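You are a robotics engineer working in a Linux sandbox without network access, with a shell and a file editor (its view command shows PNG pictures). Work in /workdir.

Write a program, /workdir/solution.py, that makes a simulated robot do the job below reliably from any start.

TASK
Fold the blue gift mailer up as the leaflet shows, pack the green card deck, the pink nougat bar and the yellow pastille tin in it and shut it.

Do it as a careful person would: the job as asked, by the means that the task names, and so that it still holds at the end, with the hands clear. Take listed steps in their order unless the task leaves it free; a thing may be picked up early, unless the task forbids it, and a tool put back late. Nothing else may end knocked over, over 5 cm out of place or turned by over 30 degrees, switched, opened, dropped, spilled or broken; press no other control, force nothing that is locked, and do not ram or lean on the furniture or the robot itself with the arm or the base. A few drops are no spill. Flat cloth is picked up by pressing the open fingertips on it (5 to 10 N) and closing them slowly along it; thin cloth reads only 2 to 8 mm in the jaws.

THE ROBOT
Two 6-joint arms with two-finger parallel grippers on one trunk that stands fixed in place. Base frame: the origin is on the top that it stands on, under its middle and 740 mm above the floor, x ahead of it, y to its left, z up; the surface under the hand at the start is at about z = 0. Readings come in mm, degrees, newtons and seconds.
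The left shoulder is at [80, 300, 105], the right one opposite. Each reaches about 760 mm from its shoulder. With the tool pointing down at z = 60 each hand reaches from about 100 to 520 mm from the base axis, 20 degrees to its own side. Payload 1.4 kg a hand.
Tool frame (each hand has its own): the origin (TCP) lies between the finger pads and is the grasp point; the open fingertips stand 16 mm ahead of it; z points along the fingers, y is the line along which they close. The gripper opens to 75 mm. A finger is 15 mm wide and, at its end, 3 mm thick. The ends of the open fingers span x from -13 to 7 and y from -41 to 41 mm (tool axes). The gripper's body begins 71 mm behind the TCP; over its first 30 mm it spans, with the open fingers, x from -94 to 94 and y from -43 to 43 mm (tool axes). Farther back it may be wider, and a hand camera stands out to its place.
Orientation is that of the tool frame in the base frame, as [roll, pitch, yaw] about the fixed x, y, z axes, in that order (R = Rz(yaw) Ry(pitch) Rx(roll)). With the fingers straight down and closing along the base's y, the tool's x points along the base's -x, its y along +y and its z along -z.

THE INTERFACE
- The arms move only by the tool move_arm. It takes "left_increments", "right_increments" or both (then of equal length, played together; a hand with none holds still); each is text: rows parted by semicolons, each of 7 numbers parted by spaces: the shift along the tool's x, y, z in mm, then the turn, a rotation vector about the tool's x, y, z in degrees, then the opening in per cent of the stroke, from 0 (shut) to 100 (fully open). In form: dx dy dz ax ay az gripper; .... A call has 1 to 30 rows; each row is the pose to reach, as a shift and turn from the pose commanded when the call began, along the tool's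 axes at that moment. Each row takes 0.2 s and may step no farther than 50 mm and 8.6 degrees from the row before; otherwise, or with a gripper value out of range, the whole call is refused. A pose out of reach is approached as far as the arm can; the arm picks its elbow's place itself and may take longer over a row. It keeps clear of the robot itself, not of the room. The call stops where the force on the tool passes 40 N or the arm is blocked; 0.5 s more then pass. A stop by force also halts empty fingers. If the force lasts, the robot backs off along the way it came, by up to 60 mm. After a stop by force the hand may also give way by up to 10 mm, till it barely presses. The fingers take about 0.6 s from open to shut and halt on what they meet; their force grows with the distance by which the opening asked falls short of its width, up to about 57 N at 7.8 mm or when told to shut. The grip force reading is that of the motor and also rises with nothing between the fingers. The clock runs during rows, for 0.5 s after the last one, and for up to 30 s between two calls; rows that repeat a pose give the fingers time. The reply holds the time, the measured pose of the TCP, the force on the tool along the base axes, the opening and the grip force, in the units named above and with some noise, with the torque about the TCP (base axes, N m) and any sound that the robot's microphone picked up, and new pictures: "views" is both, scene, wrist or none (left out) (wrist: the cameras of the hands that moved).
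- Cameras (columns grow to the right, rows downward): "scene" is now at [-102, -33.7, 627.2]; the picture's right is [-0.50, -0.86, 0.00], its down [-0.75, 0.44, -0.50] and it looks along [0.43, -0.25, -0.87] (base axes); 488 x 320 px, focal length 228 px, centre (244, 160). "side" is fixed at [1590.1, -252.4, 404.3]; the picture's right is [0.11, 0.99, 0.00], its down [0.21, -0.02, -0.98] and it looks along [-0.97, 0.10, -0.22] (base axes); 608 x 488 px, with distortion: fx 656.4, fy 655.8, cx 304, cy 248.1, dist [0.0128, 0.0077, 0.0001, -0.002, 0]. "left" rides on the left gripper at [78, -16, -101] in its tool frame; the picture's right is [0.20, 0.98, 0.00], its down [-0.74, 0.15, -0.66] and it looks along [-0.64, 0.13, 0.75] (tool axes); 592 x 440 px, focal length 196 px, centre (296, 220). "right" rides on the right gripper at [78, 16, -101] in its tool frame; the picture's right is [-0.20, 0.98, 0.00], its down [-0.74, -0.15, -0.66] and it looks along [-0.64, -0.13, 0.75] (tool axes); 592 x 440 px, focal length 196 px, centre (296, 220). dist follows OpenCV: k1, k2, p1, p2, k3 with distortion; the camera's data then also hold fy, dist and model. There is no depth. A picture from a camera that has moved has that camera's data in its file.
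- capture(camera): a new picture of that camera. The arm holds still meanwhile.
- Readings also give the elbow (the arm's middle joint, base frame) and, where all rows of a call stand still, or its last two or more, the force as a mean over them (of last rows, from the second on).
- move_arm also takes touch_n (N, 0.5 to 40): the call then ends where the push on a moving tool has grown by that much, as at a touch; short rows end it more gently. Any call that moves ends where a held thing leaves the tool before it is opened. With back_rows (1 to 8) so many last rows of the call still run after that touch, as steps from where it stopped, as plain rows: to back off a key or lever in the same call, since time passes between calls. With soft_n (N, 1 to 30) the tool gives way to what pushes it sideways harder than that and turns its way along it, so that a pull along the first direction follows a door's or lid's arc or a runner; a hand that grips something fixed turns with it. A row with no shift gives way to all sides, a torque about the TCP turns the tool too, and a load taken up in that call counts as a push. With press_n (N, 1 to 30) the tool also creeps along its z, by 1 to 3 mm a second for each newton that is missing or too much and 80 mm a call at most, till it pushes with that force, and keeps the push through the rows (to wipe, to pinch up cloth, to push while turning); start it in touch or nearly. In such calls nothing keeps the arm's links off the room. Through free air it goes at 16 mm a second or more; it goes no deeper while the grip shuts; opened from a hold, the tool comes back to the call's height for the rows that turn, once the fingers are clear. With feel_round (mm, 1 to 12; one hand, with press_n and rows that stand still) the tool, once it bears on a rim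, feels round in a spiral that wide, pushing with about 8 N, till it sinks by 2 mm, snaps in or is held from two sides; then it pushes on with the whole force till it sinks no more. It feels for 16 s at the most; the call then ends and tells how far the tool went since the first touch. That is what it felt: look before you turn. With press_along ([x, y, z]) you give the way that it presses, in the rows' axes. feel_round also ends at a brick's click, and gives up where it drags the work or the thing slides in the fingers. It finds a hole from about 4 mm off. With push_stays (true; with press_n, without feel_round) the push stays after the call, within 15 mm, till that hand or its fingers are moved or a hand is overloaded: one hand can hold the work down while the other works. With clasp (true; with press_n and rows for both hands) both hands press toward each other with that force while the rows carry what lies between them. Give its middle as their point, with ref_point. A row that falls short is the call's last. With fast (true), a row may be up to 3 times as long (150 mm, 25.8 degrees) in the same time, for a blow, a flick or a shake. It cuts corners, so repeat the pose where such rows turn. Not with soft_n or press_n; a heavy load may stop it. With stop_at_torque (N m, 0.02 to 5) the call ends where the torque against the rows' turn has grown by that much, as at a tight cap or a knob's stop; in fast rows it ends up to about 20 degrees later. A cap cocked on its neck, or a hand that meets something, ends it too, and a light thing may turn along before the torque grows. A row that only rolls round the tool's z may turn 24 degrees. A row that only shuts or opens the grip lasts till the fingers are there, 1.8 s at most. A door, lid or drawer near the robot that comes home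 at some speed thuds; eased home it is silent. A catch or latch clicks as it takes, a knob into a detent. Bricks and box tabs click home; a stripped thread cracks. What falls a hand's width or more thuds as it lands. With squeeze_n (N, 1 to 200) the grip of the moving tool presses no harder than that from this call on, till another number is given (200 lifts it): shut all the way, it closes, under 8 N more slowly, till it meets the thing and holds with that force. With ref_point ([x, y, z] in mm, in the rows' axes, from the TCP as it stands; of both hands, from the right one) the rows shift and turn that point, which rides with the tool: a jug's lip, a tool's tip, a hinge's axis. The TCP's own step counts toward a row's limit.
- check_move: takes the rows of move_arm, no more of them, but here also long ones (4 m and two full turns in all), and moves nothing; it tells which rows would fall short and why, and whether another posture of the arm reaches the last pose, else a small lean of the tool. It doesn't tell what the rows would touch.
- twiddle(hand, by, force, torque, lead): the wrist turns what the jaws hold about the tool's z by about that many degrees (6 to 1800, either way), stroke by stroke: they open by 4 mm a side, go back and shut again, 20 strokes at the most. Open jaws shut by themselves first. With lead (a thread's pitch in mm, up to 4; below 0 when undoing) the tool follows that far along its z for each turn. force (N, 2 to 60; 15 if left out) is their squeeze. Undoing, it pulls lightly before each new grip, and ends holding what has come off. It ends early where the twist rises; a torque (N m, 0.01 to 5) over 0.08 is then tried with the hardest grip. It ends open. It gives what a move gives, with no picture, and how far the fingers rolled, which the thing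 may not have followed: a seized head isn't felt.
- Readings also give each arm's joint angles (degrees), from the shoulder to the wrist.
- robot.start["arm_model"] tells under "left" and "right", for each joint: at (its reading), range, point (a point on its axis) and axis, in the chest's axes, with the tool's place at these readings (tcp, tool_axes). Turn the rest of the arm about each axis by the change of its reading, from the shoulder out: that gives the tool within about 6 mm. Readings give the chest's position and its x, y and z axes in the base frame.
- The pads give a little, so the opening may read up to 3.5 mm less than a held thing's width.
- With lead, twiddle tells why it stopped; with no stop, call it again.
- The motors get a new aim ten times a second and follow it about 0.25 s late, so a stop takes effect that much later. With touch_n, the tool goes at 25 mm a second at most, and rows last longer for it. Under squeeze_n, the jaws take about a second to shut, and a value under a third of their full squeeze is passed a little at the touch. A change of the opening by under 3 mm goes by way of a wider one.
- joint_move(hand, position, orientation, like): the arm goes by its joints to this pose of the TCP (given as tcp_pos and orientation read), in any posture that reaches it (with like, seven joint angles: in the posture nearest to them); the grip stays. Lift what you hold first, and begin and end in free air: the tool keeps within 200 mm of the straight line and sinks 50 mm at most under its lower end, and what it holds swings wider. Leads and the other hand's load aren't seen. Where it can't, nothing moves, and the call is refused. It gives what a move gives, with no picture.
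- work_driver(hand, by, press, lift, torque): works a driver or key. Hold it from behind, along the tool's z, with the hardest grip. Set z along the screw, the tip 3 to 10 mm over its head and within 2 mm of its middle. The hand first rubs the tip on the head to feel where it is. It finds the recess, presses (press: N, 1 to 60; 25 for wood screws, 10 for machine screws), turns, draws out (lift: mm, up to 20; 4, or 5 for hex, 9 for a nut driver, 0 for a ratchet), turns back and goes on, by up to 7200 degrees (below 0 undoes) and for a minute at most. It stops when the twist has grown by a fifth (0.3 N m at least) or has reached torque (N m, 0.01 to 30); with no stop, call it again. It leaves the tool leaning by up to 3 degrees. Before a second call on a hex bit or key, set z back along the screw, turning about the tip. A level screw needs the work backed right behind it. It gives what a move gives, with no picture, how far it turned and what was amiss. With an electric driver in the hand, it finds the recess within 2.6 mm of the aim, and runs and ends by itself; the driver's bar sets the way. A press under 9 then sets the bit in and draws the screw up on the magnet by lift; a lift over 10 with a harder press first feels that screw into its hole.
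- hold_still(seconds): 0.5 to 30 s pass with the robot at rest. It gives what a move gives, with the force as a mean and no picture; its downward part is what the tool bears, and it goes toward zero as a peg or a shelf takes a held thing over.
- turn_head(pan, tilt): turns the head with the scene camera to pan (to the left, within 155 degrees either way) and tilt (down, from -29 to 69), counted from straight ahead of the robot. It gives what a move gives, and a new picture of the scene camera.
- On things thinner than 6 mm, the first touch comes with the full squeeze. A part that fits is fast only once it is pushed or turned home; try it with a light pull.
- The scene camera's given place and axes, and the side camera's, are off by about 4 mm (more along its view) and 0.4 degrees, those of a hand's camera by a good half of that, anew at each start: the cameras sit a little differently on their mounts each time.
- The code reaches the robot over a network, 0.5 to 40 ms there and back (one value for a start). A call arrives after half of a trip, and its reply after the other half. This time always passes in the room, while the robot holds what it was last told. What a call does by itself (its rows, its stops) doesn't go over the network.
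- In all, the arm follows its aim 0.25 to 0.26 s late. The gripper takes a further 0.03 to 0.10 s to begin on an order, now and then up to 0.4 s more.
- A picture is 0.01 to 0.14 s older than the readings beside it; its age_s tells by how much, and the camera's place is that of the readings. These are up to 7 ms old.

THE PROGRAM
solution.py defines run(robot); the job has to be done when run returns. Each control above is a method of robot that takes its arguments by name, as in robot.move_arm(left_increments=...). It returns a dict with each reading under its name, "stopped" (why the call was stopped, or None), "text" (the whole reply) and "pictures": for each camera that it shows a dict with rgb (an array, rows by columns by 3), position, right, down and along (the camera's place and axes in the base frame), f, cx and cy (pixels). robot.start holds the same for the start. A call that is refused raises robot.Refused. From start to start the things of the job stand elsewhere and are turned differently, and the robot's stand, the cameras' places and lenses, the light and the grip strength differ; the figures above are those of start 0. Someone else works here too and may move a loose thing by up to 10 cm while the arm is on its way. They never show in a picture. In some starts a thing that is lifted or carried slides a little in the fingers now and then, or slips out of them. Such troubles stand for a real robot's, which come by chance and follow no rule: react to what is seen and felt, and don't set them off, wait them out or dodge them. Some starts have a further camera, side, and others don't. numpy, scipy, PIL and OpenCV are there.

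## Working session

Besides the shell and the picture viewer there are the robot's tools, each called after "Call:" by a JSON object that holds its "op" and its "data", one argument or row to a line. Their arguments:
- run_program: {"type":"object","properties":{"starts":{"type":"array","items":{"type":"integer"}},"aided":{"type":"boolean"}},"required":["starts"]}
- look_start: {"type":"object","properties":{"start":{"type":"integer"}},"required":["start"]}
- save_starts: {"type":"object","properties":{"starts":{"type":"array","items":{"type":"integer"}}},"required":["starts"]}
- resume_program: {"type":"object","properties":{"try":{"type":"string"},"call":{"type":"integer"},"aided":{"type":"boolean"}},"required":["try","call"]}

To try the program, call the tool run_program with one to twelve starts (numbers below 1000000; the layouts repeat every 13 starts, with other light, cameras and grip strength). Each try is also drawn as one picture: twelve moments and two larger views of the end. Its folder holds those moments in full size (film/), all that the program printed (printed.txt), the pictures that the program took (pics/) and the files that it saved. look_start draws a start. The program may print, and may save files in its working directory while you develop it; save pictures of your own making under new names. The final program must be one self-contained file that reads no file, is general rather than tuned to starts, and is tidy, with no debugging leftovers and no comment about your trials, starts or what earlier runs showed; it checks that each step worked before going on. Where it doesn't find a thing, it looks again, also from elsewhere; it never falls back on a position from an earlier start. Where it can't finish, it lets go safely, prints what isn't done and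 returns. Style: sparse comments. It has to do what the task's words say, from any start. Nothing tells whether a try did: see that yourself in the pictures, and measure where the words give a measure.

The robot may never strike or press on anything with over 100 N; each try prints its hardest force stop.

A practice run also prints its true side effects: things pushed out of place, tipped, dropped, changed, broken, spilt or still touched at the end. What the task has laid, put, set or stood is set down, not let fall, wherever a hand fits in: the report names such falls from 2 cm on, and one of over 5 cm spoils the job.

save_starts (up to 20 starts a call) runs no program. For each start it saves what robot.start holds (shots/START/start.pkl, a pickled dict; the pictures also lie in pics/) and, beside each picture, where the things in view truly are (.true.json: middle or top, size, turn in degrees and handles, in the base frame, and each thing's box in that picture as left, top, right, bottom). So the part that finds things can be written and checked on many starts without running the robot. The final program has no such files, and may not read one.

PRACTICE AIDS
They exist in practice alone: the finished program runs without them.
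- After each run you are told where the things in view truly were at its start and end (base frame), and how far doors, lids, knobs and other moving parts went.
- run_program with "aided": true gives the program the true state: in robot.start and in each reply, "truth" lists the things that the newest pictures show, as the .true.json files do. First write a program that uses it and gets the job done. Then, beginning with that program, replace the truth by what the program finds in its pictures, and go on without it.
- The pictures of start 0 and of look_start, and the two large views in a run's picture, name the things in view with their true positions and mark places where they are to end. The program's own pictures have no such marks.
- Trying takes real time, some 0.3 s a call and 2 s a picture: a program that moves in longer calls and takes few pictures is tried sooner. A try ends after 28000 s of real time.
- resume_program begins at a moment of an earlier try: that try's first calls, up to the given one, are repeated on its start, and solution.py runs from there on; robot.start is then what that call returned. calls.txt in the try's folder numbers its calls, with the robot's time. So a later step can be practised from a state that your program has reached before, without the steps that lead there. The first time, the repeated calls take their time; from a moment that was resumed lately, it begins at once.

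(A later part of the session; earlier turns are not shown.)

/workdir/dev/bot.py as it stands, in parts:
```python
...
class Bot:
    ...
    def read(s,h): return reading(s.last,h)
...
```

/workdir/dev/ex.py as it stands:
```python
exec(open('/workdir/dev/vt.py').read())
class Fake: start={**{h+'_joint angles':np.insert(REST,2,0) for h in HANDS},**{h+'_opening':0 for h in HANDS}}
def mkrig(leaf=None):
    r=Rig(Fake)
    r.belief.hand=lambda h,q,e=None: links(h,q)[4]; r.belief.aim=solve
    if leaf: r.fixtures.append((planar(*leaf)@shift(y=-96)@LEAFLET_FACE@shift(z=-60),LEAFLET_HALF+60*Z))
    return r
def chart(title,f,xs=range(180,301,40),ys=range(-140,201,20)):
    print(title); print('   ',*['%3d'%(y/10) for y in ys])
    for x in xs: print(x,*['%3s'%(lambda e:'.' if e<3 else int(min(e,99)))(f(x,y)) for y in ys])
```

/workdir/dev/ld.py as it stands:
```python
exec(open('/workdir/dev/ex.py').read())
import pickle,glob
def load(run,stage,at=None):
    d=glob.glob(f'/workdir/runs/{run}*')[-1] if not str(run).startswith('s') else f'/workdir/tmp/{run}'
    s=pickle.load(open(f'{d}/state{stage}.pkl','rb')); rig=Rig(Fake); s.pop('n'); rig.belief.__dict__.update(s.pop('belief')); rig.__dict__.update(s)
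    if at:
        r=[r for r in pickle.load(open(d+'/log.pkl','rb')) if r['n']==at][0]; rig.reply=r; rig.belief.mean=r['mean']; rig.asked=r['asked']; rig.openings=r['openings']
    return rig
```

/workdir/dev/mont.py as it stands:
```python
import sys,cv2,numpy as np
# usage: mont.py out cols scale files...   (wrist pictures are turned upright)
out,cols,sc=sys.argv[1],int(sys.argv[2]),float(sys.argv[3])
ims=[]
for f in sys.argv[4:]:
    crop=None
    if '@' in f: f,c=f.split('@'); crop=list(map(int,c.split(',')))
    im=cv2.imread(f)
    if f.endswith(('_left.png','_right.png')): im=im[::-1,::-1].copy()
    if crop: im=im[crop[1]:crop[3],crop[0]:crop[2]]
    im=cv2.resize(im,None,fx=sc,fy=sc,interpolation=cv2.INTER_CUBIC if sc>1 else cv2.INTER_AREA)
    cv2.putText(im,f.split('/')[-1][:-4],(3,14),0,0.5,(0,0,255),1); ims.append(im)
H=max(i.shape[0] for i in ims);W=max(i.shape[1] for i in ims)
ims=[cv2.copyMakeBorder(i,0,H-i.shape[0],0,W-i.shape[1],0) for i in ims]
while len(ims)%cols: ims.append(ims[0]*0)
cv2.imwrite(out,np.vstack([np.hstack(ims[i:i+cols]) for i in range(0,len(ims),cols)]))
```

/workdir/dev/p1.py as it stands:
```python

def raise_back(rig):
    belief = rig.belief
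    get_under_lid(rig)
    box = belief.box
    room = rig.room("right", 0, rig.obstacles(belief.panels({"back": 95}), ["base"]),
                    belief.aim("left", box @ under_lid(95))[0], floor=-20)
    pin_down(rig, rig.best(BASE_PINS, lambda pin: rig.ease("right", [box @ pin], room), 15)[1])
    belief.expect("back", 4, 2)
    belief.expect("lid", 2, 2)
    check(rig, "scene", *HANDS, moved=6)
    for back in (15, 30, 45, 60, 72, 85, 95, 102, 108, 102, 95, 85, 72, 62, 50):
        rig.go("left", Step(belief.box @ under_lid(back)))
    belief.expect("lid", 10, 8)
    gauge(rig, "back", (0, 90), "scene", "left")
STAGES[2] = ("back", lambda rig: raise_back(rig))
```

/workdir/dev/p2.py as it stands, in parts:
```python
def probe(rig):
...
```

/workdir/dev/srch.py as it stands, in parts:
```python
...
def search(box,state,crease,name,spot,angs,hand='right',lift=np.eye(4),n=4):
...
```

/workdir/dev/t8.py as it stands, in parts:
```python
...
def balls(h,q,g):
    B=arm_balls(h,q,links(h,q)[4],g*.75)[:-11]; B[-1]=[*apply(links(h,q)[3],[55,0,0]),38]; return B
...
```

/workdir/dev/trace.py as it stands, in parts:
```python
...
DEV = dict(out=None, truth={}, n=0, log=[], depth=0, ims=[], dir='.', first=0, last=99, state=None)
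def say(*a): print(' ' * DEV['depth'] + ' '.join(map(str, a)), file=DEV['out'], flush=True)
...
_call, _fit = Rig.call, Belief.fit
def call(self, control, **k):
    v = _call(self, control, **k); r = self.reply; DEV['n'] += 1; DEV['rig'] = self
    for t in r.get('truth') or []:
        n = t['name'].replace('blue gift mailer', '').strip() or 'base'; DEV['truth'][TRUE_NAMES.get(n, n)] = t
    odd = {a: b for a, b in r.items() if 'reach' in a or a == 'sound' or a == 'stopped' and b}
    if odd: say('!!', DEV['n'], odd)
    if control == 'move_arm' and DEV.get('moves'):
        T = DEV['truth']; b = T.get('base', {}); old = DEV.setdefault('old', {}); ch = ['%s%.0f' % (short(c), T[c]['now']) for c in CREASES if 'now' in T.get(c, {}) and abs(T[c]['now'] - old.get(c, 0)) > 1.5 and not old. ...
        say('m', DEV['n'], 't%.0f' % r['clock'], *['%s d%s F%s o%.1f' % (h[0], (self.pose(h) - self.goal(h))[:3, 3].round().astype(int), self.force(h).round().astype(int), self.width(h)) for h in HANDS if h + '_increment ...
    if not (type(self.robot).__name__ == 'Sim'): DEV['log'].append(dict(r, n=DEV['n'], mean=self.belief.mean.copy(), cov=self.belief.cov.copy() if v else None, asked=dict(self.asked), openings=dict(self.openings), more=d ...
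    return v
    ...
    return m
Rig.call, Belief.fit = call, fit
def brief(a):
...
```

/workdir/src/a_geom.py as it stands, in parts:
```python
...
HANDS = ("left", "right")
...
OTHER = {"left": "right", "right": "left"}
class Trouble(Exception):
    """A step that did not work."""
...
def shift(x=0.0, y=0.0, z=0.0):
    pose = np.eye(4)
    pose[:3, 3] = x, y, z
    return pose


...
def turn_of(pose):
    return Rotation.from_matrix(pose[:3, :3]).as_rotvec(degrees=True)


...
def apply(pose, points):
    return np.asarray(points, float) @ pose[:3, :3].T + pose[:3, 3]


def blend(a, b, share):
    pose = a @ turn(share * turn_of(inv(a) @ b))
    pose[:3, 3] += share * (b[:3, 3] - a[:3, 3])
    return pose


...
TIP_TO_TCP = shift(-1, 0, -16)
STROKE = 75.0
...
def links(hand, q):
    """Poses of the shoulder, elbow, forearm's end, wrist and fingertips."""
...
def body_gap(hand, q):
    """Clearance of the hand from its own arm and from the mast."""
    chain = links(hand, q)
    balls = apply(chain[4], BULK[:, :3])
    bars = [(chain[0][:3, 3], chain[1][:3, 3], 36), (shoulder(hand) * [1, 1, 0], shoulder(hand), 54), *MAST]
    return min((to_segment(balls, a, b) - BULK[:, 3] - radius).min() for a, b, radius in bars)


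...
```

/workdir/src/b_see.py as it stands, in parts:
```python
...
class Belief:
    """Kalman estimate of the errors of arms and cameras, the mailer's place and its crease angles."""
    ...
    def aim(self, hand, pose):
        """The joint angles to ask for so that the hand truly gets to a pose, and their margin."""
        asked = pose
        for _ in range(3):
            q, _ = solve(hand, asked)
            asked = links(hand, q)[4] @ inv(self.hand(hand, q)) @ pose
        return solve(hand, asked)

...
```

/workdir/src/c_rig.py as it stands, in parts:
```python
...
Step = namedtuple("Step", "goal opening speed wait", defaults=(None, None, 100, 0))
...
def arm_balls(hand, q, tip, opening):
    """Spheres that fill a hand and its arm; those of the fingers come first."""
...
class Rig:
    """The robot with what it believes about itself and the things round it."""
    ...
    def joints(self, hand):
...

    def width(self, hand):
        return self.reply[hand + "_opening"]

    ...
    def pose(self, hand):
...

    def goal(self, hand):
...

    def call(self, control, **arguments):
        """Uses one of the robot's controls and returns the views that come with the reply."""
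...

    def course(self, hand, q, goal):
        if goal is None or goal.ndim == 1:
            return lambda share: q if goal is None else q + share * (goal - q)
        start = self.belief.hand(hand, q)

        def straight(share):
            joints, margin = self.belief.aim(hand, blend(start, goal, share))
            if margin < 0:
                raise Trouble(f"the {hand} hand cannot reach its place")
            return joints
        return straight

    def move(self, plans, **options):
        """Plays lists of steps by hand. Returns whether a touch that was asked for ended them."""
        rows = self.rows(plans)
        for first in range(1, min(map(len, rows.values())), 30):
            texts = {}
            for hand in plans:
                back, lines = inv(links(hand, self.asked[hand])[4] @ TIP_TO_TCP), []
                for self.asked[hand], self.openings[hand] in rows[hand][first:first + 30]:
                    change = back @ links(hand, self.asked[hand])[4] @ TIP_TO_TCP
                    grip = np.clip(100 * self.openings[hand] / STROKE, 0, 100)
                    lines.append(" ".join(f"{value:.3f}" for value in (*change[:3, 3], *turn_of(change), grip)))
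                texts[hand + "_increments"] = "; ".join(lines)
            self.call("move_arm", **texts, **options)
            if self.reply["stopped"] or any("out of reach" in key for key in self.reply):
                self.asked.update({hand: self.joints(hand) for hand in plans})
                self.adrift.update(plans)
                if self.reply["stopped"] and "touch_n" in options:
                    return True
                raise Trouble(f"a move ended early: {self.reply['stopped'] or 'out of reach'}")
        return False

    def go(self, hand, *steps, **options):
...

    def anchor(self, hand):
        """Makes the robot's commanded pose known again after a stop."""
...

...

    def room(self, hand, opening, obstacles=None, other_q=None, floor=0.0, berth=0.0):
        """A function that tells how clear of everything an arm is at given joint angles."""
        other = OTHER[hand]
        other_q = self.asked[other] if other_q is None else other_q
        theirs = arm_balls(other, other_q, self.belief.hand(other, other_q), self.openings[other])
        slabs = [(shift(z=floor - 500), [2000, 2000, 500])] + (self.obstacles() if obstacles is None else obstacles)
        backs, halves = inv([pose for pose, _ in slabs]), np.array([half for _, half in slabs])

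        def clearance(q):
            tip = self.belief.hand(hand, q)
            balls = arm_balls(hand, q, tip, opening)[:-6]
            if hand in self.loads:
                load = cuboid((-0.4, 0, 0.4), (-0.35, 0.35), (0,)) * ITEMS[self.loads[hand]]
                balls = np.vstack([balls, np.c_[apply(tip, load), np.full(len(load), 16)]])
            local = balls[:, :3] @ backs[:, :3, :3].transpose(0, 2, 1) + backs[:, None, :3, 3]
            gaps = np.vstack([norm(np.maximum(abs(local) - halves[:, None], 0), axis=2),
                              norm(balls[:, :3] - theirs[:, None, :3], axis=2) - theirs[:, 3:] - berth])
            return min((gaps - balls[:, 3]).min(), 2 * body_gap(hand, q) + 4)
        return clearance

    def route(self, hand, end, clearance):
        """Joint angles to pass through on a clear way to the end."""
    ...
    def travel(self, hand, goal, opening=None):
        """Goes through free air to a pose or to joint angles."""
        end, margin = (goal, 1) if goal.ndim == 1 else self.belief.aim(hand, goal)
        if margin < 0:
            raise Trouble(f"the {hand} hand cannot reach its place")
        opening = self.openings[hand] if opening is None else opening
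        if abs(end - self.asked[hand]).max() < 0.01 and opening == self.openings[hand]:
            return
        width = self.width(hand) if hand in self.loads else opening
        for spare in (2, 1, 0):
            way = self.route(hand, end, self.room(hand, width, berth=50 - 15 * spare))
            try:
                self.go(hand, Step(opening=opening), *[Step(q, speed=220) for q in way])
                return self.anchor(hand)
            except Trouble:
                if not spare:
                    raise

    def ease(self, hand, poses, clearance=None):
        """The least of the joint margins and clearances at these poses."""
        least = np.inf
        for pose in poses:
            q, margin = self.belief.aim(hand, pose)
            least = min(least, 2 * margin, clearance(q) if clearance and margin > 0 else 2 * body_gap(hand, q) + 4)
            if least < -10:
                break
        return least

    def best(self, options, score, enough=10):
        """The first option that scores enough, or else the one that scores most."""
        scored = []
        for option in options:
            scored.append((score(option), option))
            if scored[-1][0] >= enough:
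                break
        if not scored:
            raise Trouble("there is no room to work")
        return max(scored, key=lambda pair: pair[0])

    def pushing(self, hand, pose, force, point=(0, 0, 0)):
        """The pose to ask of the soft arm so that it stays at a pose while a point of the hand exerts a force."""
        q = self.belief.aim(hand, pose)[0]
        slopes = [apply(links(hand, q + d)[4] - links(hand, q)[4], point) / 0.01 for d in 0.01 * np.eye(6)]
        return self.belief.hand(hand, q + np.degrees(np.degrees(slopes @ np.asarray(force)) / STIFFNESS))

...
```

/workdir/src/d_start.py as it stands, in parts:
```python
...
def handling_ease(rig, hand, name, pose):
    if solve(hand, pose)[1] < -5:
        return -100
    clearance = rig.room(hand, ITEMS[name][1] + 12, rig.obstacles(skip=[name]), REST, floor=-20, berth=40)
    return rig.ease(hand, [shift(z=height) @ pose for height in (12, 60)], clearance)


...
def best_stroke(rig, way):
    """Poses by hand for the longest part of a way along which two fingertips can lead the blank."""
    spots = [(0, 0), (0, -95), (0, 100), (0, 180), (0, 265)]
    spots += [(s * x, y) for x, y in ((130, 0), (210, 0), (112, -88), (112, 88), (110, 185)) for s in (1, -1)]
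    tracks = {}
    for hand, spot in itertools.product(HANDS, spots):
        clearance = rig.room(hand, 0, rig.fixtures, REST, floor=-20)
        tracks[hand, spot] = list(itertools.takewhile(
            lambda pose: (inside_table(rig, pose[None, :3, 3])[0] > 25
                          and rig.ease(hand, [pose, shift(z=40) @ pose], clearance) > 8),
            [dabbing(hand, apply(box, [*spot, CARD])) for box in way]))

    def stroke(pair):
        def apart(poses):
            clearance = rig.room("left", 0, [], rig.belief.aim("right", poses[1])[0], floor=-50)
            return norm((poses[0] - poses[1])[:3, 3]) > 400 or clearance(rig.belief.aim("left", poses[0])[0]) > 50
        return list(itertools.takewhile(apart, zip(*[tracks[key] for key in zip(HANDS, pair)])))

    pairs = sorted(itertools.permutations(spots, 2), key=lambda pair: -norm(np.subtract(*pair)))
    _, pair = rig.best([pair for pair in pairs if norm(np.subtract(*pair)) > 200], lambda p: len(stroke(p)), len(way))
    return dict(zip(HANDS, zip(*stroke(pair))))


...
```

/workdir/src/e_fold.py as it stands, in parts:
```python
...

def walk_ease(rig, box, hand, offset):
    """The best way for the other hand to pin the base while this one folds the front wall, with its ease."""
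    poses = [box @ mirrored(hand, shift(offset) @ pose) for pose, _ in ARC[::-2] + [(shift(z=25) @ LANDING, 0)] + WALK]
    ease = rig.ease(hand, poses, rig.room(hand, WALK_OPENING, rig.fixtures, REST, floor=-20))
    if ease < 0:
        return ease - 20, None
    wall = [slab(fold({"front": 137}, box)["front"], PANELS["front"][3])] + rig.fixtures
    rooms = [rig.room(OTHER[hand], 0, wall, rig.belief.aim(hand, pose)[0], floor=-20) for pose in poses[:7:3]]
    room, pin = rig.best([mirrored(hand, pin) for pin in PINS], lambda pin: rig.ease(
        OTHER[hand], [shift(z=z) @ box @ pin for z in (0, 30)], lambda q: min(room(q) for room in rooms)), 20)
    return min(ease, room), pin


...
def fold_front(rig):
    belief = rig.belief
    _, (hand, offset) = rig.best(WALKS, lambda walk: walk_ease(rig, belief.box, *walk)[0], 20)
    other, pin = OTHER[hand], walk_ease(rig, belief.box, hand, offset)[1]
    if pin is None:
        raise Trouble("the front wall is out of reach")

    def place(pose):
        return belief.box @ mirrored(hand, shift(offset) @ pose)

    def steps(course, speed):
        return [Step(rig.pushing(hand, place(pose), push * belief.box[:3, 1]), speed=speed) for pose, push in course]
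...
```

Call:
{"op": "run_program", "data": {
  "starts": [3],
  "aided": true
}}

```text
start 3: the program ran to its end; ended at 109 s after 39 calls; force stops 0; side effects: none; picture: runs/025_start3/film.png
truly, at the start (base frame, mm): blue gift mailer middle [184.0, 52.0, 2.0], turned -112.0 degrees; green card deck middle [422.0, 190.0, 8.0], turned 55.0 degrees; blue gift mailer inside top [188.0, 50.0, 3.0], turned -112.0 degrees; pink nougat bar middle [229.0, -412.0, 8.0], turned 85.0 degrees; yellow pastille tin middle [254.0, -214.0, 8.0], turned 125.0 degrees; mailer leaflet middle [428.0, -342.0, 133.0], turned -94.0 degrees; blue gift mailer left inner wall middle [262.0, 246.0, 2.0], turned to 0.0 degrees (shut 90.0, open 0.0); blue gift mailer left wall top middle [248.0, 209.0, 2.0], turned to 0.0 degrees (shut 90.0, open 0.0); blue gift mailer right lid wing middle [309.0, -116.0, 2.0], turned to 0.0 degrees (shut 90.0, open 0.0); blue gift mailer left back ear middle [309.0, 124.0, 2.0], turned to 0.0 degrees (shut 90.0, open 0.0); blue gift mailer left outer wall middle [233.0, 172.0, 2.0], turned to -0.0 degrees (shut 90.0, open 0.0); blue gift mailer left lid wing middle [391.0, 86.0, 2.0], turned to 0.0 degrees (shut 90.0, open 0.0); blue gift mailer right back ear middle [224.0, -87.0, 2.0], turned to 0.0 degrees (shut 90.0, open 0.0); blue gift mailer right inner wall middle [106.0, -142.0, 2.0], turned to 0.0 degrees (shut 90.0, open 0.0); blue gift mailer right wall top middle [121.0, -106.0, 2.0], turned to 0.0 degrees (shut 90.0, open 0.0); blue gift mailer left front ear middle [144.0, 191.0, 2.0], turned to -0.0 degrees (shut 90.0, open 0.0)
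truly, at the end (base frame, mm): blue gift mailer middle [184.0, 52.0, 2.0], turned -112.0 degrees; green card deck middle [423.0, 283.0, 8.0], turned -61.0 degrees; blue gift mailer inside top [188.0, 50.0, 3.0], turned -112.0 degrees; pink nougat bar middle [229.0, -412.0, 8.0], turned 85.0 degrees; yellow pastille tin middle [72.0, -468.0, 8.0], turned -1.0 degrees; blue gift mailer tuck flap middle [430.0, -47.0, 2.0], turned to -0.0 degrees (shut 90.0, open 0.0); blue gift mailer lid middle [351.0, -15.0, 2.0], turned to -0.0 degrees (shut 90.0, open 0.0); blue gift mailer right front ear middle [59.0, -21.0, 2.0], turned to -0.0 degrees (shut 90.0, open 0.0); blue gift mailer left lid wing middle [391.0, 86.0, 2.0], turned to 0.0 degrees (shut 90.0, open 0.0); blue gift mailer right lid wing middle [309.0, -116.0, 2.0], turned to 0.0 degrees (shut 90.0, open 0.0); blue gift mailer right outer wall middle [136.0, -69.0, 2.0], turned to -0.0 degrees (shut 90.0, open 0.0); blue gift mailer front wall middle [101.0, 85.0, 2.0], turned to -0.0 degrees (shut 90.0, open 0.0); blue gift mailer right wall top middle [121.0, -106.0, 2.0], turned to 0.0 degrees (shut 90.0, open 0.0); blue gift mailer back wall middle [268.0, 18.0, 2.0], turned to -0.0 degrees (shut 90.0, open 0.0); blue gift mailer right inner wall middle [106.0, -142.0, 2.0], turned to 0.0 degrees (shut 90.0, open 0.0); blue gift mailer left back ear middle [309.0, 124.0, 2.0], turned to 0.0 degrees (shut 90.0, open 0.0)
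truly, parts that move: blue gift mailer left inner wall turns from 90 (shut) to 0 (open) degrees: 0 at the start, 0 to 0 on the way, 0 at the end; blue gift mailer left wall top turns from 90 (shut) to 0 (open) degrees: 0 at the start, 0 to 0 on the way, 0 at the end; blue gift mailer right lid wing turns from 90 (shut) to 0 (open) degrees: 0 at the start, 0 to 0 on the way, 0 at the end; blue gift mailer left back ear turns from 90 (shut) to 0 (open) degrees: 0 at the start, 0 to 0 on the way, 0 at the end; blue gift mailer left outer wall turns from 90 (shut) to 0 (open) degrees: -0 at the start, -0 to -0 on the way, -0 at the end; blue gift mailer left lid wing turns from 90 (shut) to 0 (open) degrees: 0 at the start, 0 to 0 on the way, 0 at the end; blue gift mailer right back ear turns from 90 (shut) to 0 (open) degrees: 0 at the start, 0 to 0 on the way, 0 at the end; blue gift mailer right inner wall turns from 90 (shut) to 0 (open) degrees: 0 at the start, 0 to 0 on the way, 0 at the end
failed
```

```bash
cd /workdir && ./so 025 1 200 170 | grep -v "^ *m [2-7][0-9] " | tail -60
```

```text
== 1 fold the front wall up
> flat_place call 22 t48
< flat_place [180. 100. 0. -90.]
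> slide [180. 100. 0. -90.] call 22 t48
 > pick green card deck (left) call 22 t48
 < pick (left,[0. 0. 4. -180.])
 > set_down left [420. 290. 4. 120.] 50 16 call 25 t63
 < set_down True
 > pick yellow pastille tin (right) call 28 t70
 < pick (right,[0. 0. 4. -180.])
 > set_down right [80. -470. 4. -180.] 50 16 call 32 t83
 < set_down True
 !! 37 {'right hand out of reach, approached as far as the arm can': 'row 24 (row 24: the arm would meet the other arm; short by 6.0 mm and 1.0 degrees)'}
 !! 38 {'right hand out of reach, approached as far as the arm can': 'row 2 (row 2: the arm would meet the other arm; short by 40.0 mm and 4.0 degrees)'}
 !! 39 {'right hand out of reach, approached as far as the arm can': 'row 2 (row 2: the arm would meet the other arm; short by 39.0 mm and 4.0 degrees)'}
FAILED ['run:1626', 'raise_front:1303', 'slide:1197', 'travel:858', 'go:782', 'move:778'] Trouble('a move ended early: out of reach')
end t108.8 {} box [185.1 54.5 -111.5] err [1.1 2.5 0.5] z2 t0
items ([423.0, 283.0, 8.0], -61.0, 0) ([229.0, -412.0, 8.0], 85.0, 0) ([72.0, -468.0, 8.0], -1.0, 0)
```

```bash
cd /workdir && cat > tmp/q2.py <<'E'
exec(open('/workdir/dev/ld.py').read())
for run,n in (('025',37),('025',39),('023',26)):
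    rig=load(run,1,n); Q={h:rig.joints(h) for h in HANDS}; T={h:links(h,Q[h])[4] for h in HANDS}; print(Q,rig.openings,[T[h][:3,3] for h in HANDS])
    a,b=[arm_balls(h,Q[h],T[h],0) for h in HANDS]
    D=norm(a[:,None,:3]-b[:,:3],axis=2)-a[:,3:]-b[:,3]; i,j=np.unravel_index(D.argmin(),D.shape); print(D.min(),i,j,apply(inv(T['right']),a[i,:3]),apply(inv(T['left']),b[j,:3]))
E
python tmp/q2.py; grep -n "^3[5-9]" runs/025_start3/calls.txt | cut -c1-420; rm -f tmp/a.png; python dev/mont.py tmp/a.png 1 1.0 $(ls runs/025_start3/film/* | tail -1)
```

```text
{'left': array([43. , 44.7, 56.6, 56.9, 88. ,  2.3]), 'right': array([75.6,  1.8, 98.3, 68.9, 79.2, -3. ])} {'left': np.float64(0.0), 'right': np.float64(0.0)} [array([428.2, -54.5,  49.1]), array([ 99.9, -16.7, 127.6])]
94.13896535277402 53 22 [-223.7  -51.1 -134.7] [ 180.1 -125.4 -261. ]
{'left': array([43. , 44.7, 56.6, 56.9, 88. ,  2.3]), 'right': array([75.6,  1.8, 98.3, 68.9, 79.2, -3. ])} {'left': np.float64(0.0), 'right': np.float64(0.0)} [array([428.2, -54.5,  49.1]), array([ 99.9, -16.7, 127.6])]
94.13896535277402 53 22 [-223.7  -51.1 -134.7] [ 180.1 -125.4 -261. ]
{'left': array([86.8, 50.5, 42.6, 84.2, 87.9, 16.9]), 'right': array([-24.8, -20.3, 112.3,  71.9,  90.1,   0.1])} {'left': np.float64(0.0), 'right': np.float64(75.0)} [array([  64.9, -141. ,   62.2]), array([ 244.4, -385.4,  145.4])]
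24.037473910536605 22 49 [214.   77.4 -78.2] [-151.8  -62.2  -84.5]
35:35 91.2 s move_arm
36:36 98.8 s move_arm
37:37 106.9 s move_arm
38:38 107.8 s move_arm
39:39 108.8 s move_arm
```

View /workdir/tmp/a.png

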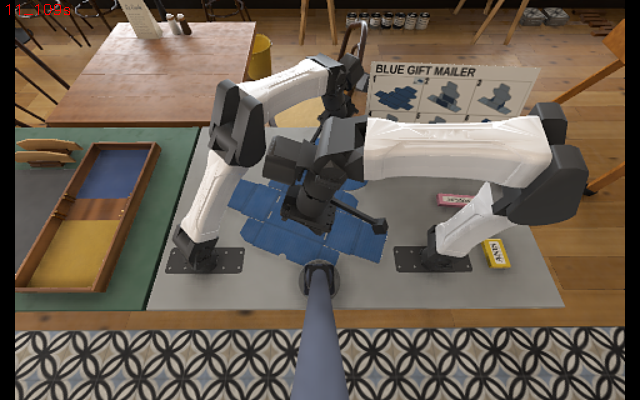

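```bash
cd /workdir && cat > tmp/q3.py <<'E'
exec(open('/workdir/dev/ld.py').read())
import re,collections
o=pickle.load(open('runs/024_start3/probe.pkl','rb'))
for qr,op,Q,t in o:
    m=re.search(r'short: row ([\d, ]*) \(row (\d+): ([^;]*); short by ([\d.]+) mm and ([\d.]+)',t)
    if not m or 'other arm' not in m[3]: continue
    rows=[int(x) for x in m[1].split(',')]; q=Q[rows[0]-1]; Tl,Tr=links('left',q)[4],links('right',qr)[4]
    a=arm_balls('left',q,Tl,0); b=arm_balls('right',qr,Tr,op)
    D=norm(a[:,None,:3]-b[:,:3],axis=2)-a[:,3:]-b[:,3]; i,j=np.unravel_index(D.argmin(),D.shape)
    if D.min()>24 or len(rows)!=31-rows[0]: print(op,rows[0],len(rows)==31-rows[0],m[4],'gap',int(D.min()),i,j,apply(inv(Tr),a[i,:3]).round(),apply(inv(Tl),b[j,:3]).round())
E
python tmp/q3.py | sed 's/\. / /g;s/  */ /g'
```

```text
0 17 True 4.0 gap 29 31 51 [ 227 81 -162.] [ -6 -112 -80.]
0 16 True 5.0 gap 32 24 51 [ 237 81 -160.] [-123 105 -86.]
0 9 True 4.0 gap 40 28 49 [181 97 -56.] [ -37 -123 -109.]
0 17 True 3.0 gap 27 10 51 [ 196 77 -184.] [-142 20 -30.]
0 19 True 3.0 gap 24 22 51 [ 190 78 -149.] [-138 -84 -97.]
0 13 True 5.0 gap 40 22 27 [-59 92 -49.] [-143 -65 -126.]
0 1 True 42.0 gap 34 40 24 [-151 83 -108.] [ -87 74 -216.]
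0 12 True 4.0 gap 34 35 24 [-156 37 -50.] [ 11 -69 -169.]
0 20 True 4.0 gap 24 17 24 [-134 33 -98.] [-68 -26 -8.]
0 4 True 5.0 gap 58 36 24 [-154 90 -40.] [-125 -81 -190.]
0 1 True 65.0 gap 46 22 1 [ 2 71 13.] [-152 -13 -104.]
0 18 True 3.0 gap 27 35 24 [-99 105 -86.] [ -22 79 -162.]
0 12 True 4.0 gap 39 24 9 [-79 54 -15.] [-149 20 -117.]
0 16 True 3.0 gap 31 12 22 [-111 -74 -79.] [-20 -59 -7.]
0 15 True 4.0 gap 31 24 6 [-83 28 -12.] [-134 56 -92.]
60 1 True 7.0 gap 52 25 21 [-113 -117 -104.] [-49 -96 -45.]
60 1 True 22.0 gap 43 22 36 [ -41 -99 -179.] [-148 -81 -50.]
60 9 True 4.0 gap 38 22 36 [ 12 -72 -172.] [-107 -110 -125.]
60 1 True 3.0 gap 26 22 21 [-80 -98 -97.] [-117 -61 -64.]
60 11 True 5.0 gap 36 24 17 [-76 -66 -3.] [ -82 86 -127.]
60 4 True 5.0 gap 48 39 36 [ -21 -109 -181.] [183 -54 -96.]
60 8 True 6.0 gap 42 31 21 [-138 -92 -75.] [ -9 -102 -84.]
60 9 True 3.0 gap 39 12 19 [ -23 -100 -70.] [ 0 -60 4.]
60 1 True 31.0 gap 38 0 18 [ 3 -95 -63.] [-47 3 27.]
60 10 True 4.0 gap 33 22 36 [ -1 -75 -204.] [-115 -103 -70.]
60 13 True 4.0 gap 28 1 21 [-123 -69 -76.] [-40 19 16.]
60 3 False 4.0 gap 33 22 20 [ -64 -105 -87.] [-129 -62 -67.]
60 14 True 4.0 gap 26 31 19 [-33 -96 -91.] [ 15 -77 -72.]
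60 6 True 3.0 gap 48 39 36 [ -54 -111 -194.] [180 -32 -76.]
60 10 True 5.0 gap 28 13 18 [ 27 -77 -61.] [ 38 -32 -27.]
60 11 True 5.0 gap 26 22 28 [ -24 -91 -108.] [-113 -79 -73.]
60 14 True 3.0 gap 24 25 22 [ -86 -82 -126.] [-47 -71 -50.]
```

```bash
cd /workdir && python - <<'E'
p='src/c_rig.py'; s=open(p).read()
s=s.replace('other_q=None, floor=0.0, berth=0.0):','other_q=None, floor=0.0, berth=1.0):')
s=s.replace('''                              norm(balls[:, :3] - theirs[:, None, :3], axis=2) - theirs[:, 3:] - berth])
            return min((gaps - balls[:, 3]).min(), 2 * body_gap(hand, q) + 4)''','''XX''')
a=s.index('            gaps = np.vstack([norm(np.max'); b=s.index('XX')+2
s=s[:a]+'''            things = norm(np.maximum(abs(local) - halves[:, None], 0), axis=2) - balls[:, 3]
            arms = norm(balls[:, :3] - theirs[:, None, :3], axis=2) - theirs[:, 3:] - balls[:, 3]
            return min(things.min(), arms.min() / berth, 2 * body_gap(hand, q) + 4)'''+s[b:]
a=s.index('    def course(self'); b=s.index('            if self.reply["stopped"] or any(')
s=s[:a]+'''    def reach(self, hand, goal):
        q, margin = (goal, 1) if goal.ndim == 1 else self.belief.aim(hand, goal)
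        if margin < 0:
            raise Trouble(f"the {hand} hand cannot reach its place")
        return q

    def course(self, hand, q, goal):
        if goal is None or goal.ndim == 1:
            return lambda share: q if goal is None else q + share * (goal - q)
        start = self.belief.hand(hand, q)
        return lambda share: self.reach(hand, blend(start, goal, share))

    def increments(self, rows, part):
        texts = {}
        for hand in rows:
            back = inv(links(hand, self.asked[hand])[4] @ TIP_TO_TCP)
            changes = [(back @ links(hand, q)[4] @ TIP_TO_TCP, np.clip(100 * opening / STROKE, 0, 100))
                       for q, opening in rows[hand][part]]
            texts[hand + "_increments"] = "; ".join(
                " ".join(f"{value:.3f}" for value in (*pose[:3, 3], *turn_of(pose), grip)) for pose, grip in changes)
        return texts

    def allows(self, goals):
        """Whether the robot would let its hands pass through these lists of goals together."""
        try:
            rows = self.rows({hand: [Step(self.reach(hand, goal), speed=250) for goal in goals[hand]] for hand in goals})
            count = min(map(len, rows.values()))
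            stride = count // 30 + 1
            reply = self.robot.check_move(**self.increments(rows, slice((count - 1) % stride, None, stride)))
        except (Trouble, self.robot.Refused):
            return False
        return "fall short" not in reply["text"]

    def move(self, plans, **options):
        """Plays lists of steps by hand. Returns whether a touch that was asked for ended them."""
        rows = self.rows(plans)
        for first in range(1, min(map(len, rows.values())), 30):
            self.call("move_arm", **self.increments(rows, slice(first, first + 30)), **options)
            for hand in plans:
                self.asked[hand], self.openings[hand] = rows[hand][:first + 30][-1]
'''+s[b:]
a=s.index('        end, margin = (goal, 1) if'); b=s.index('    def ease(self')
s=s[:a]+'''        end, opening = self.reach(hand, goal), self.openings[hand] if opening is None else opening
        if abs(end - self.asked[hand]).max() < 0.01 and opening == self.openings[hand]:
            return
        for berth in (3, 5, 8, 12):
            way = self.route(hand, end, self.room(hand, self.width(hand) if hand in self.loads else opening, berth=berth))
            if self.allows({hand: way}):
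                self.go(hand, Step(opening=opening), *[Step(q, speed=220) for q in way])
                return self.anchor(hand)
        raise Trouble(f"the {hand} hand finds no clear way")

'''+s[b:]
a=s.index('    def best(self'); b=s.index('    def pushing(')
s=s[:a]+'''    def best(self, options, score, enough=10, vet=lambda option: True):
        """Of the options that pass the vetting, the first that scores enough, or else the one that scores most."""
        scored = []
        for option in options:
            value = score(option)
            if value >= enough and vet(option):
                return value, option
            scored.append((value if value < enough else -np.inf, option))
        if not scored:
            raise Trouble("there is no room to work")
        scored.sort(key=lambda pair: -pair[0])
        return next((pair for pair in scored[:25] if vet(pair[1])), (-np.inf, scored[0][1]))

'''+s[b:]
open(p,'w').write(s)
p='src/d_start.py'; s=open(p).read()
s=s.replace('floor=-20, berth=40)','floor=-20, berth=6)')
s=s.replace('''    _, pair = rig.best([pair for pair in pairs if norm(np.subtract(*pair)) > 200], lambda p: len(stroke(p)), len(way))
    return dict(zip(HANDS, zip(*stroke(pair))))''','''    _, pair = rig.best([pair for pair in pairs if norm(np.subtract(*pair)) > 200], lambda p: len(stroke(p)), len(way),
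                       lambda p: rig.allows({hand: [shift(z=40) @ poses[0], *poses, shift(z=40) @ poses[-1]]
                                             for hand, poses in zip(HANDS, zip(*stroke(p)))}))
    return dict(zip(HANDS, zip(*stroke(pair))))''')
open(p,'w').write(s)
p='src/e_fold.py'; s=open(p).read()
s=s.replace('def walk_ease(rig, box, hand, offset):','def walk_ease(rig, box, hand, offset, vetted=False):')
s=s.replace('''lambda q: min(room(q) for room in rooms)), 20)''','''lambda q: min(room(q) for room in rooms)), 20,
        lambda pin: not vetted or rig.allows({OTHER[hand]: [box @ pin], hand: poses[::-1]}))''')
s=s.replace('walk_ease(rig, belief.box, *walk)[0], 20)','walk_ease(rig, belief.box, *walk, True)[0], 20)').replace('walk_ease(rig, belief.box, hand, offset)[1]','walk_ease(rig, belief.box, hand, offset, True)[1]')
open(p,'w').write(s)
p='dev/trace.py'; s=open(p).read()
s=s.replace("    v = _call(self, control, **k); r = self.reply;","    v = _call(self, control, **k)\n    if control == 'move_arm':\n        for h, x in DEV['last_rows'].items(): self.asked[h], self.openings[h] = x\n    r = self.reply;")
s=s.replace("Rig.call, Belief.fit = call, fit","""_inc, _allows = Rig.increments, Rig.allows
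def increments(self, rows, part): DEV['last_rows'] = {h: rows[h][part][-1] for h in rows}; return _inc(self, rows, part)
def allows(self, goals):
    robot, seen = self.robot, []
    class Spy:
        Refused = robot.Refused
        def check_move(s, **k):
            DEV['n'] += 1
            try: r = robot.check_move(**k)
            except robot.Refused as e: seen.append(str(e)); raise
            seen.append(r['text']); return r
    self.robot = Spy()
    try: ok = _allows(self, goals)
    finally: self.robot = robot
    if not ok and seen: say('veto', DEV['n'], *goals, seen[0].split('(')[-1][:70])
    return ok
Rig.call, Belief.fit, Rig.increments, Rig.allows = call, fit, increments, allows""")
open(p,'w').write(s)
E
grep -n "Refused\|def capture" dev/sim.py | cut -c1-160; grep -c check_move runs/024_start3/calls.txt; tail -2 runs/024_start3/calls.txt
```

```text
24:    Refused=type('Refused',(Exception,),{})
164:                if norm((b-a)[:3,3])>50 or norm(turn_of(inv(a)@b))>8.6: raise s.Refused('row too long')
165:            if r[:,6].min()<0 or r[:,6].max()>100: raise s.Refused('grip')
184:        if mg<0: raise s.Refused('no posture')
186:    def capture(s,camera): return s.reply([camera])
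245
249 37.9 s check_move
250 38.0 s check_move
```

```bash
cd /workdir && sed -i "186i\\    def check_move(s,**k): return {'text':'every row is in reach'}" dev/sim.py && (./rs 3 0 1 >/dev/null 2>tmp/e3 & ./rs 0 0 1 > /dev/null 2>tmp/e11; wait); cat tmp/e3 tmp/e11 | tail -5; ./so 3 1 4 200;  ./so 0 1 40 170 | grep -v "^ *fit"; ./mk 0 2 x=dev/p1.py moves=1
```

```text
== done 1 call 109 t148 cpu29
ALL DONE
end t147.6 {} box [223.5 104.8 -92.1] t0 F 73/72
items ([403.1, 309.6, 8.0], -0.3, 0) ([229.0, -412.0, 8.0], 85.0, 0) ([37.3, -471.1, 8.0], -0.4, 0)
== 1 fold the front wall up
> flat_place call 31 t42
< flat_place [280. -140. 0. -75.]
> slide [280. -140. 0. -75.] call 31 t42
 > pick pink nougat bar (left) call 31 t42
 < pick (left,[0. 0. 4. 0.])
 hits {'Lfin-bar': 5}
 > set_down left [20. 110. 4. -30.] 50 16 call 35 t51
 < set_down True
 hits {'Lfin-bar': 32}
 > pick yellow pastille tin (left) call 39 t59
 < pick (left,[0. 0. 4. 0.])
 hits {'Lfin-tin': 6}
 > set_down left [-100. 90. 4. 30.] 50 16 call 43 t68
 < set_down True
 hits {'Lfin-tin': 11}
 hits {'Lfin-front': 26, 'Rfin-tuck': 38, 'Lfin-left front ear': 24, 'Rfin-right wing': 25, 'Lfin-left inner': 16, 'Rfin-right inner': 22}
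> fold_front call 97 t126
 hits {'Rfin-base': 49, 'Lfin-table': 9, 'Lfin-front': 12}
 hits {'Lfin-front': 19, 'Rfin-base': 45}
== done 1 call 127 t167 cpu51
ALL DONE
end t167.4 {} box [287.3 -138. -77.7] t0 F 73/73
items ([375.0, -514.0, 8.0], 117.0, 0) ([17.8, 107.9, 8.1], -29.1, 0) ([-102.7, 87.2, 8.0], 30.1, 0)
```

Call:
{"op": "run_program", "data": {
  "starts": [3],
  "aided": true
}}

```text
start 3: the program ran to its end; ended at 43 s after 32 calls; force stops 0; side effects: none; picture: runs/026_start3/film.png
truly, at the start (base frame, mm): blue gift mailer middle [184.0, 52.0, 2.0], turned -112.0 degrees; green card deck middle [422.0, 190.0, 8.0], turned 55.0 degrees; blue gift mailer inside top [188.0, 50.0, 3.0], turned -112.0 degrees; pink nougat bar middle [229.0, -412.0, 8.0], turned 85.0 degrees; yellow pastille tin middle [254.0, -214.0, 8.0], turned 125.0 degrees; mailer leaflet middle [428.0, -342.0, 133.0], turned -94.0 degrees; blue gift mailer left inner wall middle [262.0, 246.0, 2.0], turned to 0.0 degrees (shut 90.0, open 0.0); blue gift mailer left wall top middle [248.0, 209.0, 2.0], turned to 0.0 degrees (shut 90.0, open 0.0); blue gift mailer right lid wing middle [309.0, -116.0, 2.0], turned to 0.0 degrees (shut 90.0, open 0.0); blue gift mailer left back ear middle [309.0, 124.0, 2.0], turned to 0.0 degrees (shut 90.0, open 0.0); blue gift mailer left outer wall middle [233.0, 172.0, 2.0], turned to -0.0 degrees (shut 90.0, open 0.0); blue gift mailer left lid wing middle [391.0, 86.0, 2.0], turned to 0.0 degrees (shut 90.0, open 0.0); blue gift mailer right back ear middle [224.0, -87.0, 2.0], turned to 0.0 degrees (shut 90.0, open 0.0); blue gift mailer right inner wall middle [106.0, -142.0, 2.0], turned to 0.0 degrees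 (shut 90.0, open 0.0); blue gift mailer right wall top middle [121.0, -106.0, 2.0], turned to 0.0 degrees (shut 90.0, open 0.0); blue gift mailer left front ear middle [144.0, 191.0, 2.0], turned to -0.0 degrees (shut 90.0, open 0.0)
truly, at the end (base frame, mm): blue gift mailer middle [184.0, 52.0, 2.0], turned -112.0 degrees; green card deck middle [422.0, 190.0, 8.0], turned 55.0 degrees; blue gift mailer inside top [188.0, 50.0, 3.0], turned -112.0 degrees; pink nougat bar middle [229.0, -412.0, 8.0], turned 85.0 degrees; yellow pastille tin middle [254.0, -214.0, 8.0], turned 125.0 degrees; blue gift mailer back wall middle [268.0, 18.0, 2.0], turned to -0.0 degrees (shut 90.0, open 0.0); blue gift mailer right back ear middle [224.0, -87.0, 2.0], turned to 0.0 degrees (shut 90.0, open 0.0); blue gift mailer right outer wall middle [136.0, -69.0, 2.0], turned to -0.0 degrees (shut 90.0, open 0.0); blue gift mailer right lid wing middle [309.0, -116.0, 2.0], turned to 0.0 degrees (shut 90.0, open 0.0); blue gift mailer lid middle [351.0, -15.0, 2.0], turned to -0.0 degrees (shut 90.0, open 0.0); blue gift mailer right wall top middle [121.0, -106.0, 2.0], turned to 0.0 degrees (shut 90.0, open 0.0); blue gift mailer left back ear middle [309.0, 124.0, 2.0], turned to 0.0 degrees (shut 90.0, open 0.0); blue gift mailer right inner wall middle [106.0, -142.0, 2.0], turned to 0.0 degrees (shut 90.0, open 0.0); blue gift mailer front wall middle [101.0, 85.0, 2.0], turned to -0.0 degrees (shut 90.0, open 0.0); blue gift mailer right front ear middle [59.0, -21.0, 2.0], turned to -0.0 degrees (shut 90.0, open 0.0); blue gift mailer left inner wall middle [262.0, 246.0, 2.0], turned to 0.0 degrees (shut 90.0, open 0.0)
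truly, parts that move: blue gift mailer left inner wall turns from 90 (shut) to 0 (open) degrees: 0 at the start, 0 to 0 on the way, 0 at the end; blue gift mailer left wall top turns from 90 (shut) to 0 (open) degrees: 0 at the start, 0 to 0 on the way, 0 at the end; blue gift mailer right lid wing turns from 90 (shut) to 0 (open) degrees: 0 at the start, 0 to 0 on the way, 0 at the end; blue gift mailer left back ear turns from 90 (shut) to 0 (open) degrees: 0 at the start, 0 to 0 on the way, 0 at the end; blue gift mailer left outer wall turns from 90 (shut) to 0 (open) degrees: -0 at the start, -0 to -0 on the way, -0 at the end; blue gift mailer left lid wing turns from 90 (shut) to 0 (open) degrees: 0 at the start, 0 to 0 on the way, 0 at the end; blue gift mailer right back ear turns from 90 (shut) to 0 (open) degrees: 0 at the start, 0 to 0 on the way, 0 at the end; blue gift mailer right inner wall turns from 90 (shut) to 0 (open) degrees: 0 at the start, 0 to 0 on the way, 0 at the end
failed
```

```bash
cd /workdir && ./so 026 1 200 170 | awk '/== 2/{f=1} f||!/^ *m /' | tail -62
```

```text
(no output)
```

```bash
cd /workdir && ./so 026 0 14 220;  cat > tmp/q2.py <<'E'
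exec(open('/workdir/dev/ld.py').read())
L=pickle.load(open('runs/026_start3/log.pkl','rb')); print(L[-1]['asked'])
E
python tmp/q2.py
```

```text
> calibrate right call 18 t26
 m 20 t33 r d[0 0 2] F[-1 -2 -1] o75.0 | 184 52 2 -112 0
 fit 21 r 0.96 box [184.7 53.4 -111.5] err [0.7 1.4 0.5] z2 t0
 m 23 t37 r d[0 0 -1] F[1 2 1] o75.0 | 184 52 2 -112 0
 fit 24 r 0.95 box [184.9 54.2 -111.5] err [0.9 2.2 0.5] z2 t0
 m 26 t42 r d[-1 0 0] F[1 2 2] o75.0 | 184 52 2 -112 0
 fit 27 r 0.98 box [184.9 54.6 -111.5] err [0.9 2.6 0.5] z2 t0
veto 29 right 1 is at the shoulder); short by 9.0 mm and 246.0 degrees; another post
veto 30 right 1 is at the shoulder); short by 9.0 mm and 246.0 degrees; another post
veto 31 right 1 is at the shoulder); short by 9.0 mm and 246.0 degrees; another post
veto 32 right 1 is at the shoulder); short by 9.0 mm and 246.0 degrees; another post
FAILED ['run:1659', 'survey:942', 'travel:871'] Trouble('the right hand finds no clear way')
end t42.3 {} box [184.9 54.6 -111.5] err [0.9 2.6 0.5] z2 t0
items ([422.0, 190.0, 8.0], 55.0, 0) ([229.0, -412.0, 8.0], 85.0, 0) ([254.0, -214.0, 8.0], 125.0, 0)
{'left': array([-25., -20., 112.,  72.,  90.,   0.]), 'right': array([  62.9,  -10.9,  127.4,   41. ,   91.5, -103.8])}
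```

```bash
cd /workdir && python - <<'E'
p='src/c_rig.py'; s=open(p).read()
a=s.index('    def increments(self'); b=s.index('    def allows(')
s=s[:a]+'''    def increments(self, rows, part):
        texts = {}
        for hand in rows:
            back, rotation, lines = inv(links(hand, self.asked[hand])[4] @ TIP_TO_TCP), np.zeros(3), []
            for q, opening in rows[hand][part]:
                change = back @ links(hand, q)[4] @ TIP_TO_TCP
                short = turn_of(change)
                rotation = min(short, short * (1 - 360 / (norm(short) + 1e-9)), key=lambda r: norm(r - rotation))
                row = *change[:3, 3], *rotation, np.clip(100 * opening / STROKE, 0, 100)
                lines.append(" ".join(f"{value:.3f}" for value in row))
            texts[hand + "_increments"] = "; ".join(lines)
        return texts

'''+s[b:]
s=s.replace('return "fall short" not in reply["text"]','return "would meet" not in reply["text"]')
open(p,'w').write(s)
E
./rs 3 0 0 >/dev/null; ./so 3 0 3; ./mk 0 2 x=dev/p1.py moves=1
```

```text
ALL DONE
end t41.8 {} box [181.4 51.6 -111.7] t0
items ([422.0, 190.0, 8.0], 55.0, 0) ([229.0, -412.0, 8.0], 85.0, 0) ([254.0, -214.0, 8.0], 125.0, 0)
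```

Call:
{"op": "run_program", "data": {
  "starts": [3],
  "aided": true
}}

```text
start 3: the program ran to its end; ended at 179 s after 147 calls; force stops 0; side effects: gift box is still touched; picture: runs/027_start3/film.png
truly, at the start (base frame, mm): blue gift mailer middle [184.0, 52.0, 2.0], turned -112.0 degrees; green card deck middle [422.0, 190.0, 8.0], turned 55.0 degrees; blue gift mailer inside top [188.0, 50.0, 3.0], turned -112.0 degrees; pink nougat bar middle [229.0, -412.0, 8.0], turned 85.0 degrees; yellow pastille tin middle [254.0, -214.0, 8.0], turned 125.0 degrees; mailer leaflet middle [428.0, -342.0, 133.0], turned -94.0 degrees; blue gift mailer left inner wall middle [262.0, 246.0, 2.0], turned to 0.0 degrees (shut 90.0, open 0.0); blue gift mailer left wall top middle [248.0, 209.0, 2.0], turned to 0.0 degrees (shut 90.0, open 0.0); blue gift mailer right lid wing middle [309.0, -116.0, 2.0], turned to 0.0 degrees (shut 90.0, open 0.0); blue gift mailer left back ear middle [309.0, 124.0, 2.0], turned to 0.0 degrees (shut 90.0, open 0.0); blue gift mailer left outer wall middle [233.0, 172.0, 2.0], turned to -0.0 degrees (shut 90.0, open 0.0); blue gift mailer left lid wing middle [391.0, 86.0, 2.0], turned to 0.0 degrees (shut 90.0, open 0.0); blue gift mailer right back ear middle [224.0, -87.0, 2.0], turned to 0.0 degrees (shut 90.0, open 0.0); blue gift mailer right inner wall middle [106.0, -142.0, 2.0], turned to 0.0 degrees (shut 90.0, open 0.0); blue gift mailer right wall top middle [121.0, -106.0, 2.0], turned to 0.0 degrees (shut 90.0, open 0.0); blue gift mailer left front ear middle [144.0, 191.0, 2.0], turned to -0.0 degrees (shut 90.0, open 0.0)
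truly, at the end (base frame, mm): blue gift mailer middle [193.0, 102.0, 2.0], turned -97.0 degrees; green card deck middle [423.0, 284.0, 8.0], turned -60.0 degrees; blue gift mailer inside top [197.0, 101.0, 3.0], turned -97.0 degrees; pink nougat bar middle [229.0, -412.0, 8.0], turned 85.0 degrees; yellow pastille tin middle [73.0, -467.0, 8.0], turned 0.0 degrees; blue gift mailer front wall middle [103.0, 113.0, 2.0], turned to -0.0 degrees (shut 90.0, open 0.0); blue gift mailer right back ear middle [267.0, -23.0, 2.0], turned to 0.1 degrees (shut 90.0, open 0.0); blue gift mailer right outer wall middle [176.0, -27.0, 2.0], turned to 0.0 degrees (shut 90.0, open 0.0); blue gift mailer left front ear middle [119.0, 226.0, 2.0], turned to 0.0 degrees (shut 90.0, open 0.0); blue gift mailer right wall top middle [171.0, -67.0, 2.0], turned to -0.1 degrees (shut 90.0, open 0.0); blue gift mailer back wall middle [283.0, 90.0, 2.0], turned to 0.0 degrees (shut 90.0, open 0.0); blue gift mailer right front ear middle [90.0, 0.0, 2.0], turned to 0.0 degrees (shut 90.0, open 0.0); blue gift mailer right inner wall middle [166.0, -106.0, 2.0], turned to 0.1 degrees (shut 90.0, open 0.0); blue gift mailer left outer wall middle [209.0, 231.0, 2.0], turned to 0.1 degrees (shut 90.0, open 0.0); blue gift mailer lid middle [371.0, 79.0, 2.0], turned to -0.0 degrees (shut 90.0, open 0.0); blue gift mailer left wall top middle [214.0, 270.0, 2.0], turned to -0.0 degrees (shut 90.0, open 0.0)
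truly, parts that move: blue gift mailer left inner wall turns from 90 (shut) to 0 (open) degrees: 0 at the start, 0 to 0 on the way, -0 at the end; blue gift mailer left wall top turns from 90 (shut) to 0 (open) degrees: 0 at the start, 0 to 0 on the way, -0 at the end; blue gift mailer right lid wing turns from 90 (shut) to 0 (open) degrees: 0 at the start, 0 to 0.1 on the way, 0.1 at the end; blue gift mailer left back ear turns from 90 (shut) to 0 (open) degrees: 0 at the start, 0 to 0.1 on the way, 0.1 at the end; blue gift mailer left outer wall turns from 90 (shut) to 0 (open) degrees: -0 at the start, -0 to 0.1 on the way, 0.1 at the end; blue gift mailer left lid wing turns from 90 (shut) to 0 (open) degrees: 0 at the start, 0 to 0 on the way, -0 at the end; blue gift mailer right back ear turns from 90 (shut) to 0 (open) degrees: 0 at the start, 0 to 0.1 on the way, 0.1 at the end; blue gift mailer right inner wall turns from 90 (shut) to 0 (open) degrees: 0 at the start, 0 to 0.1 on the way, 0.1 at the end
failed
```

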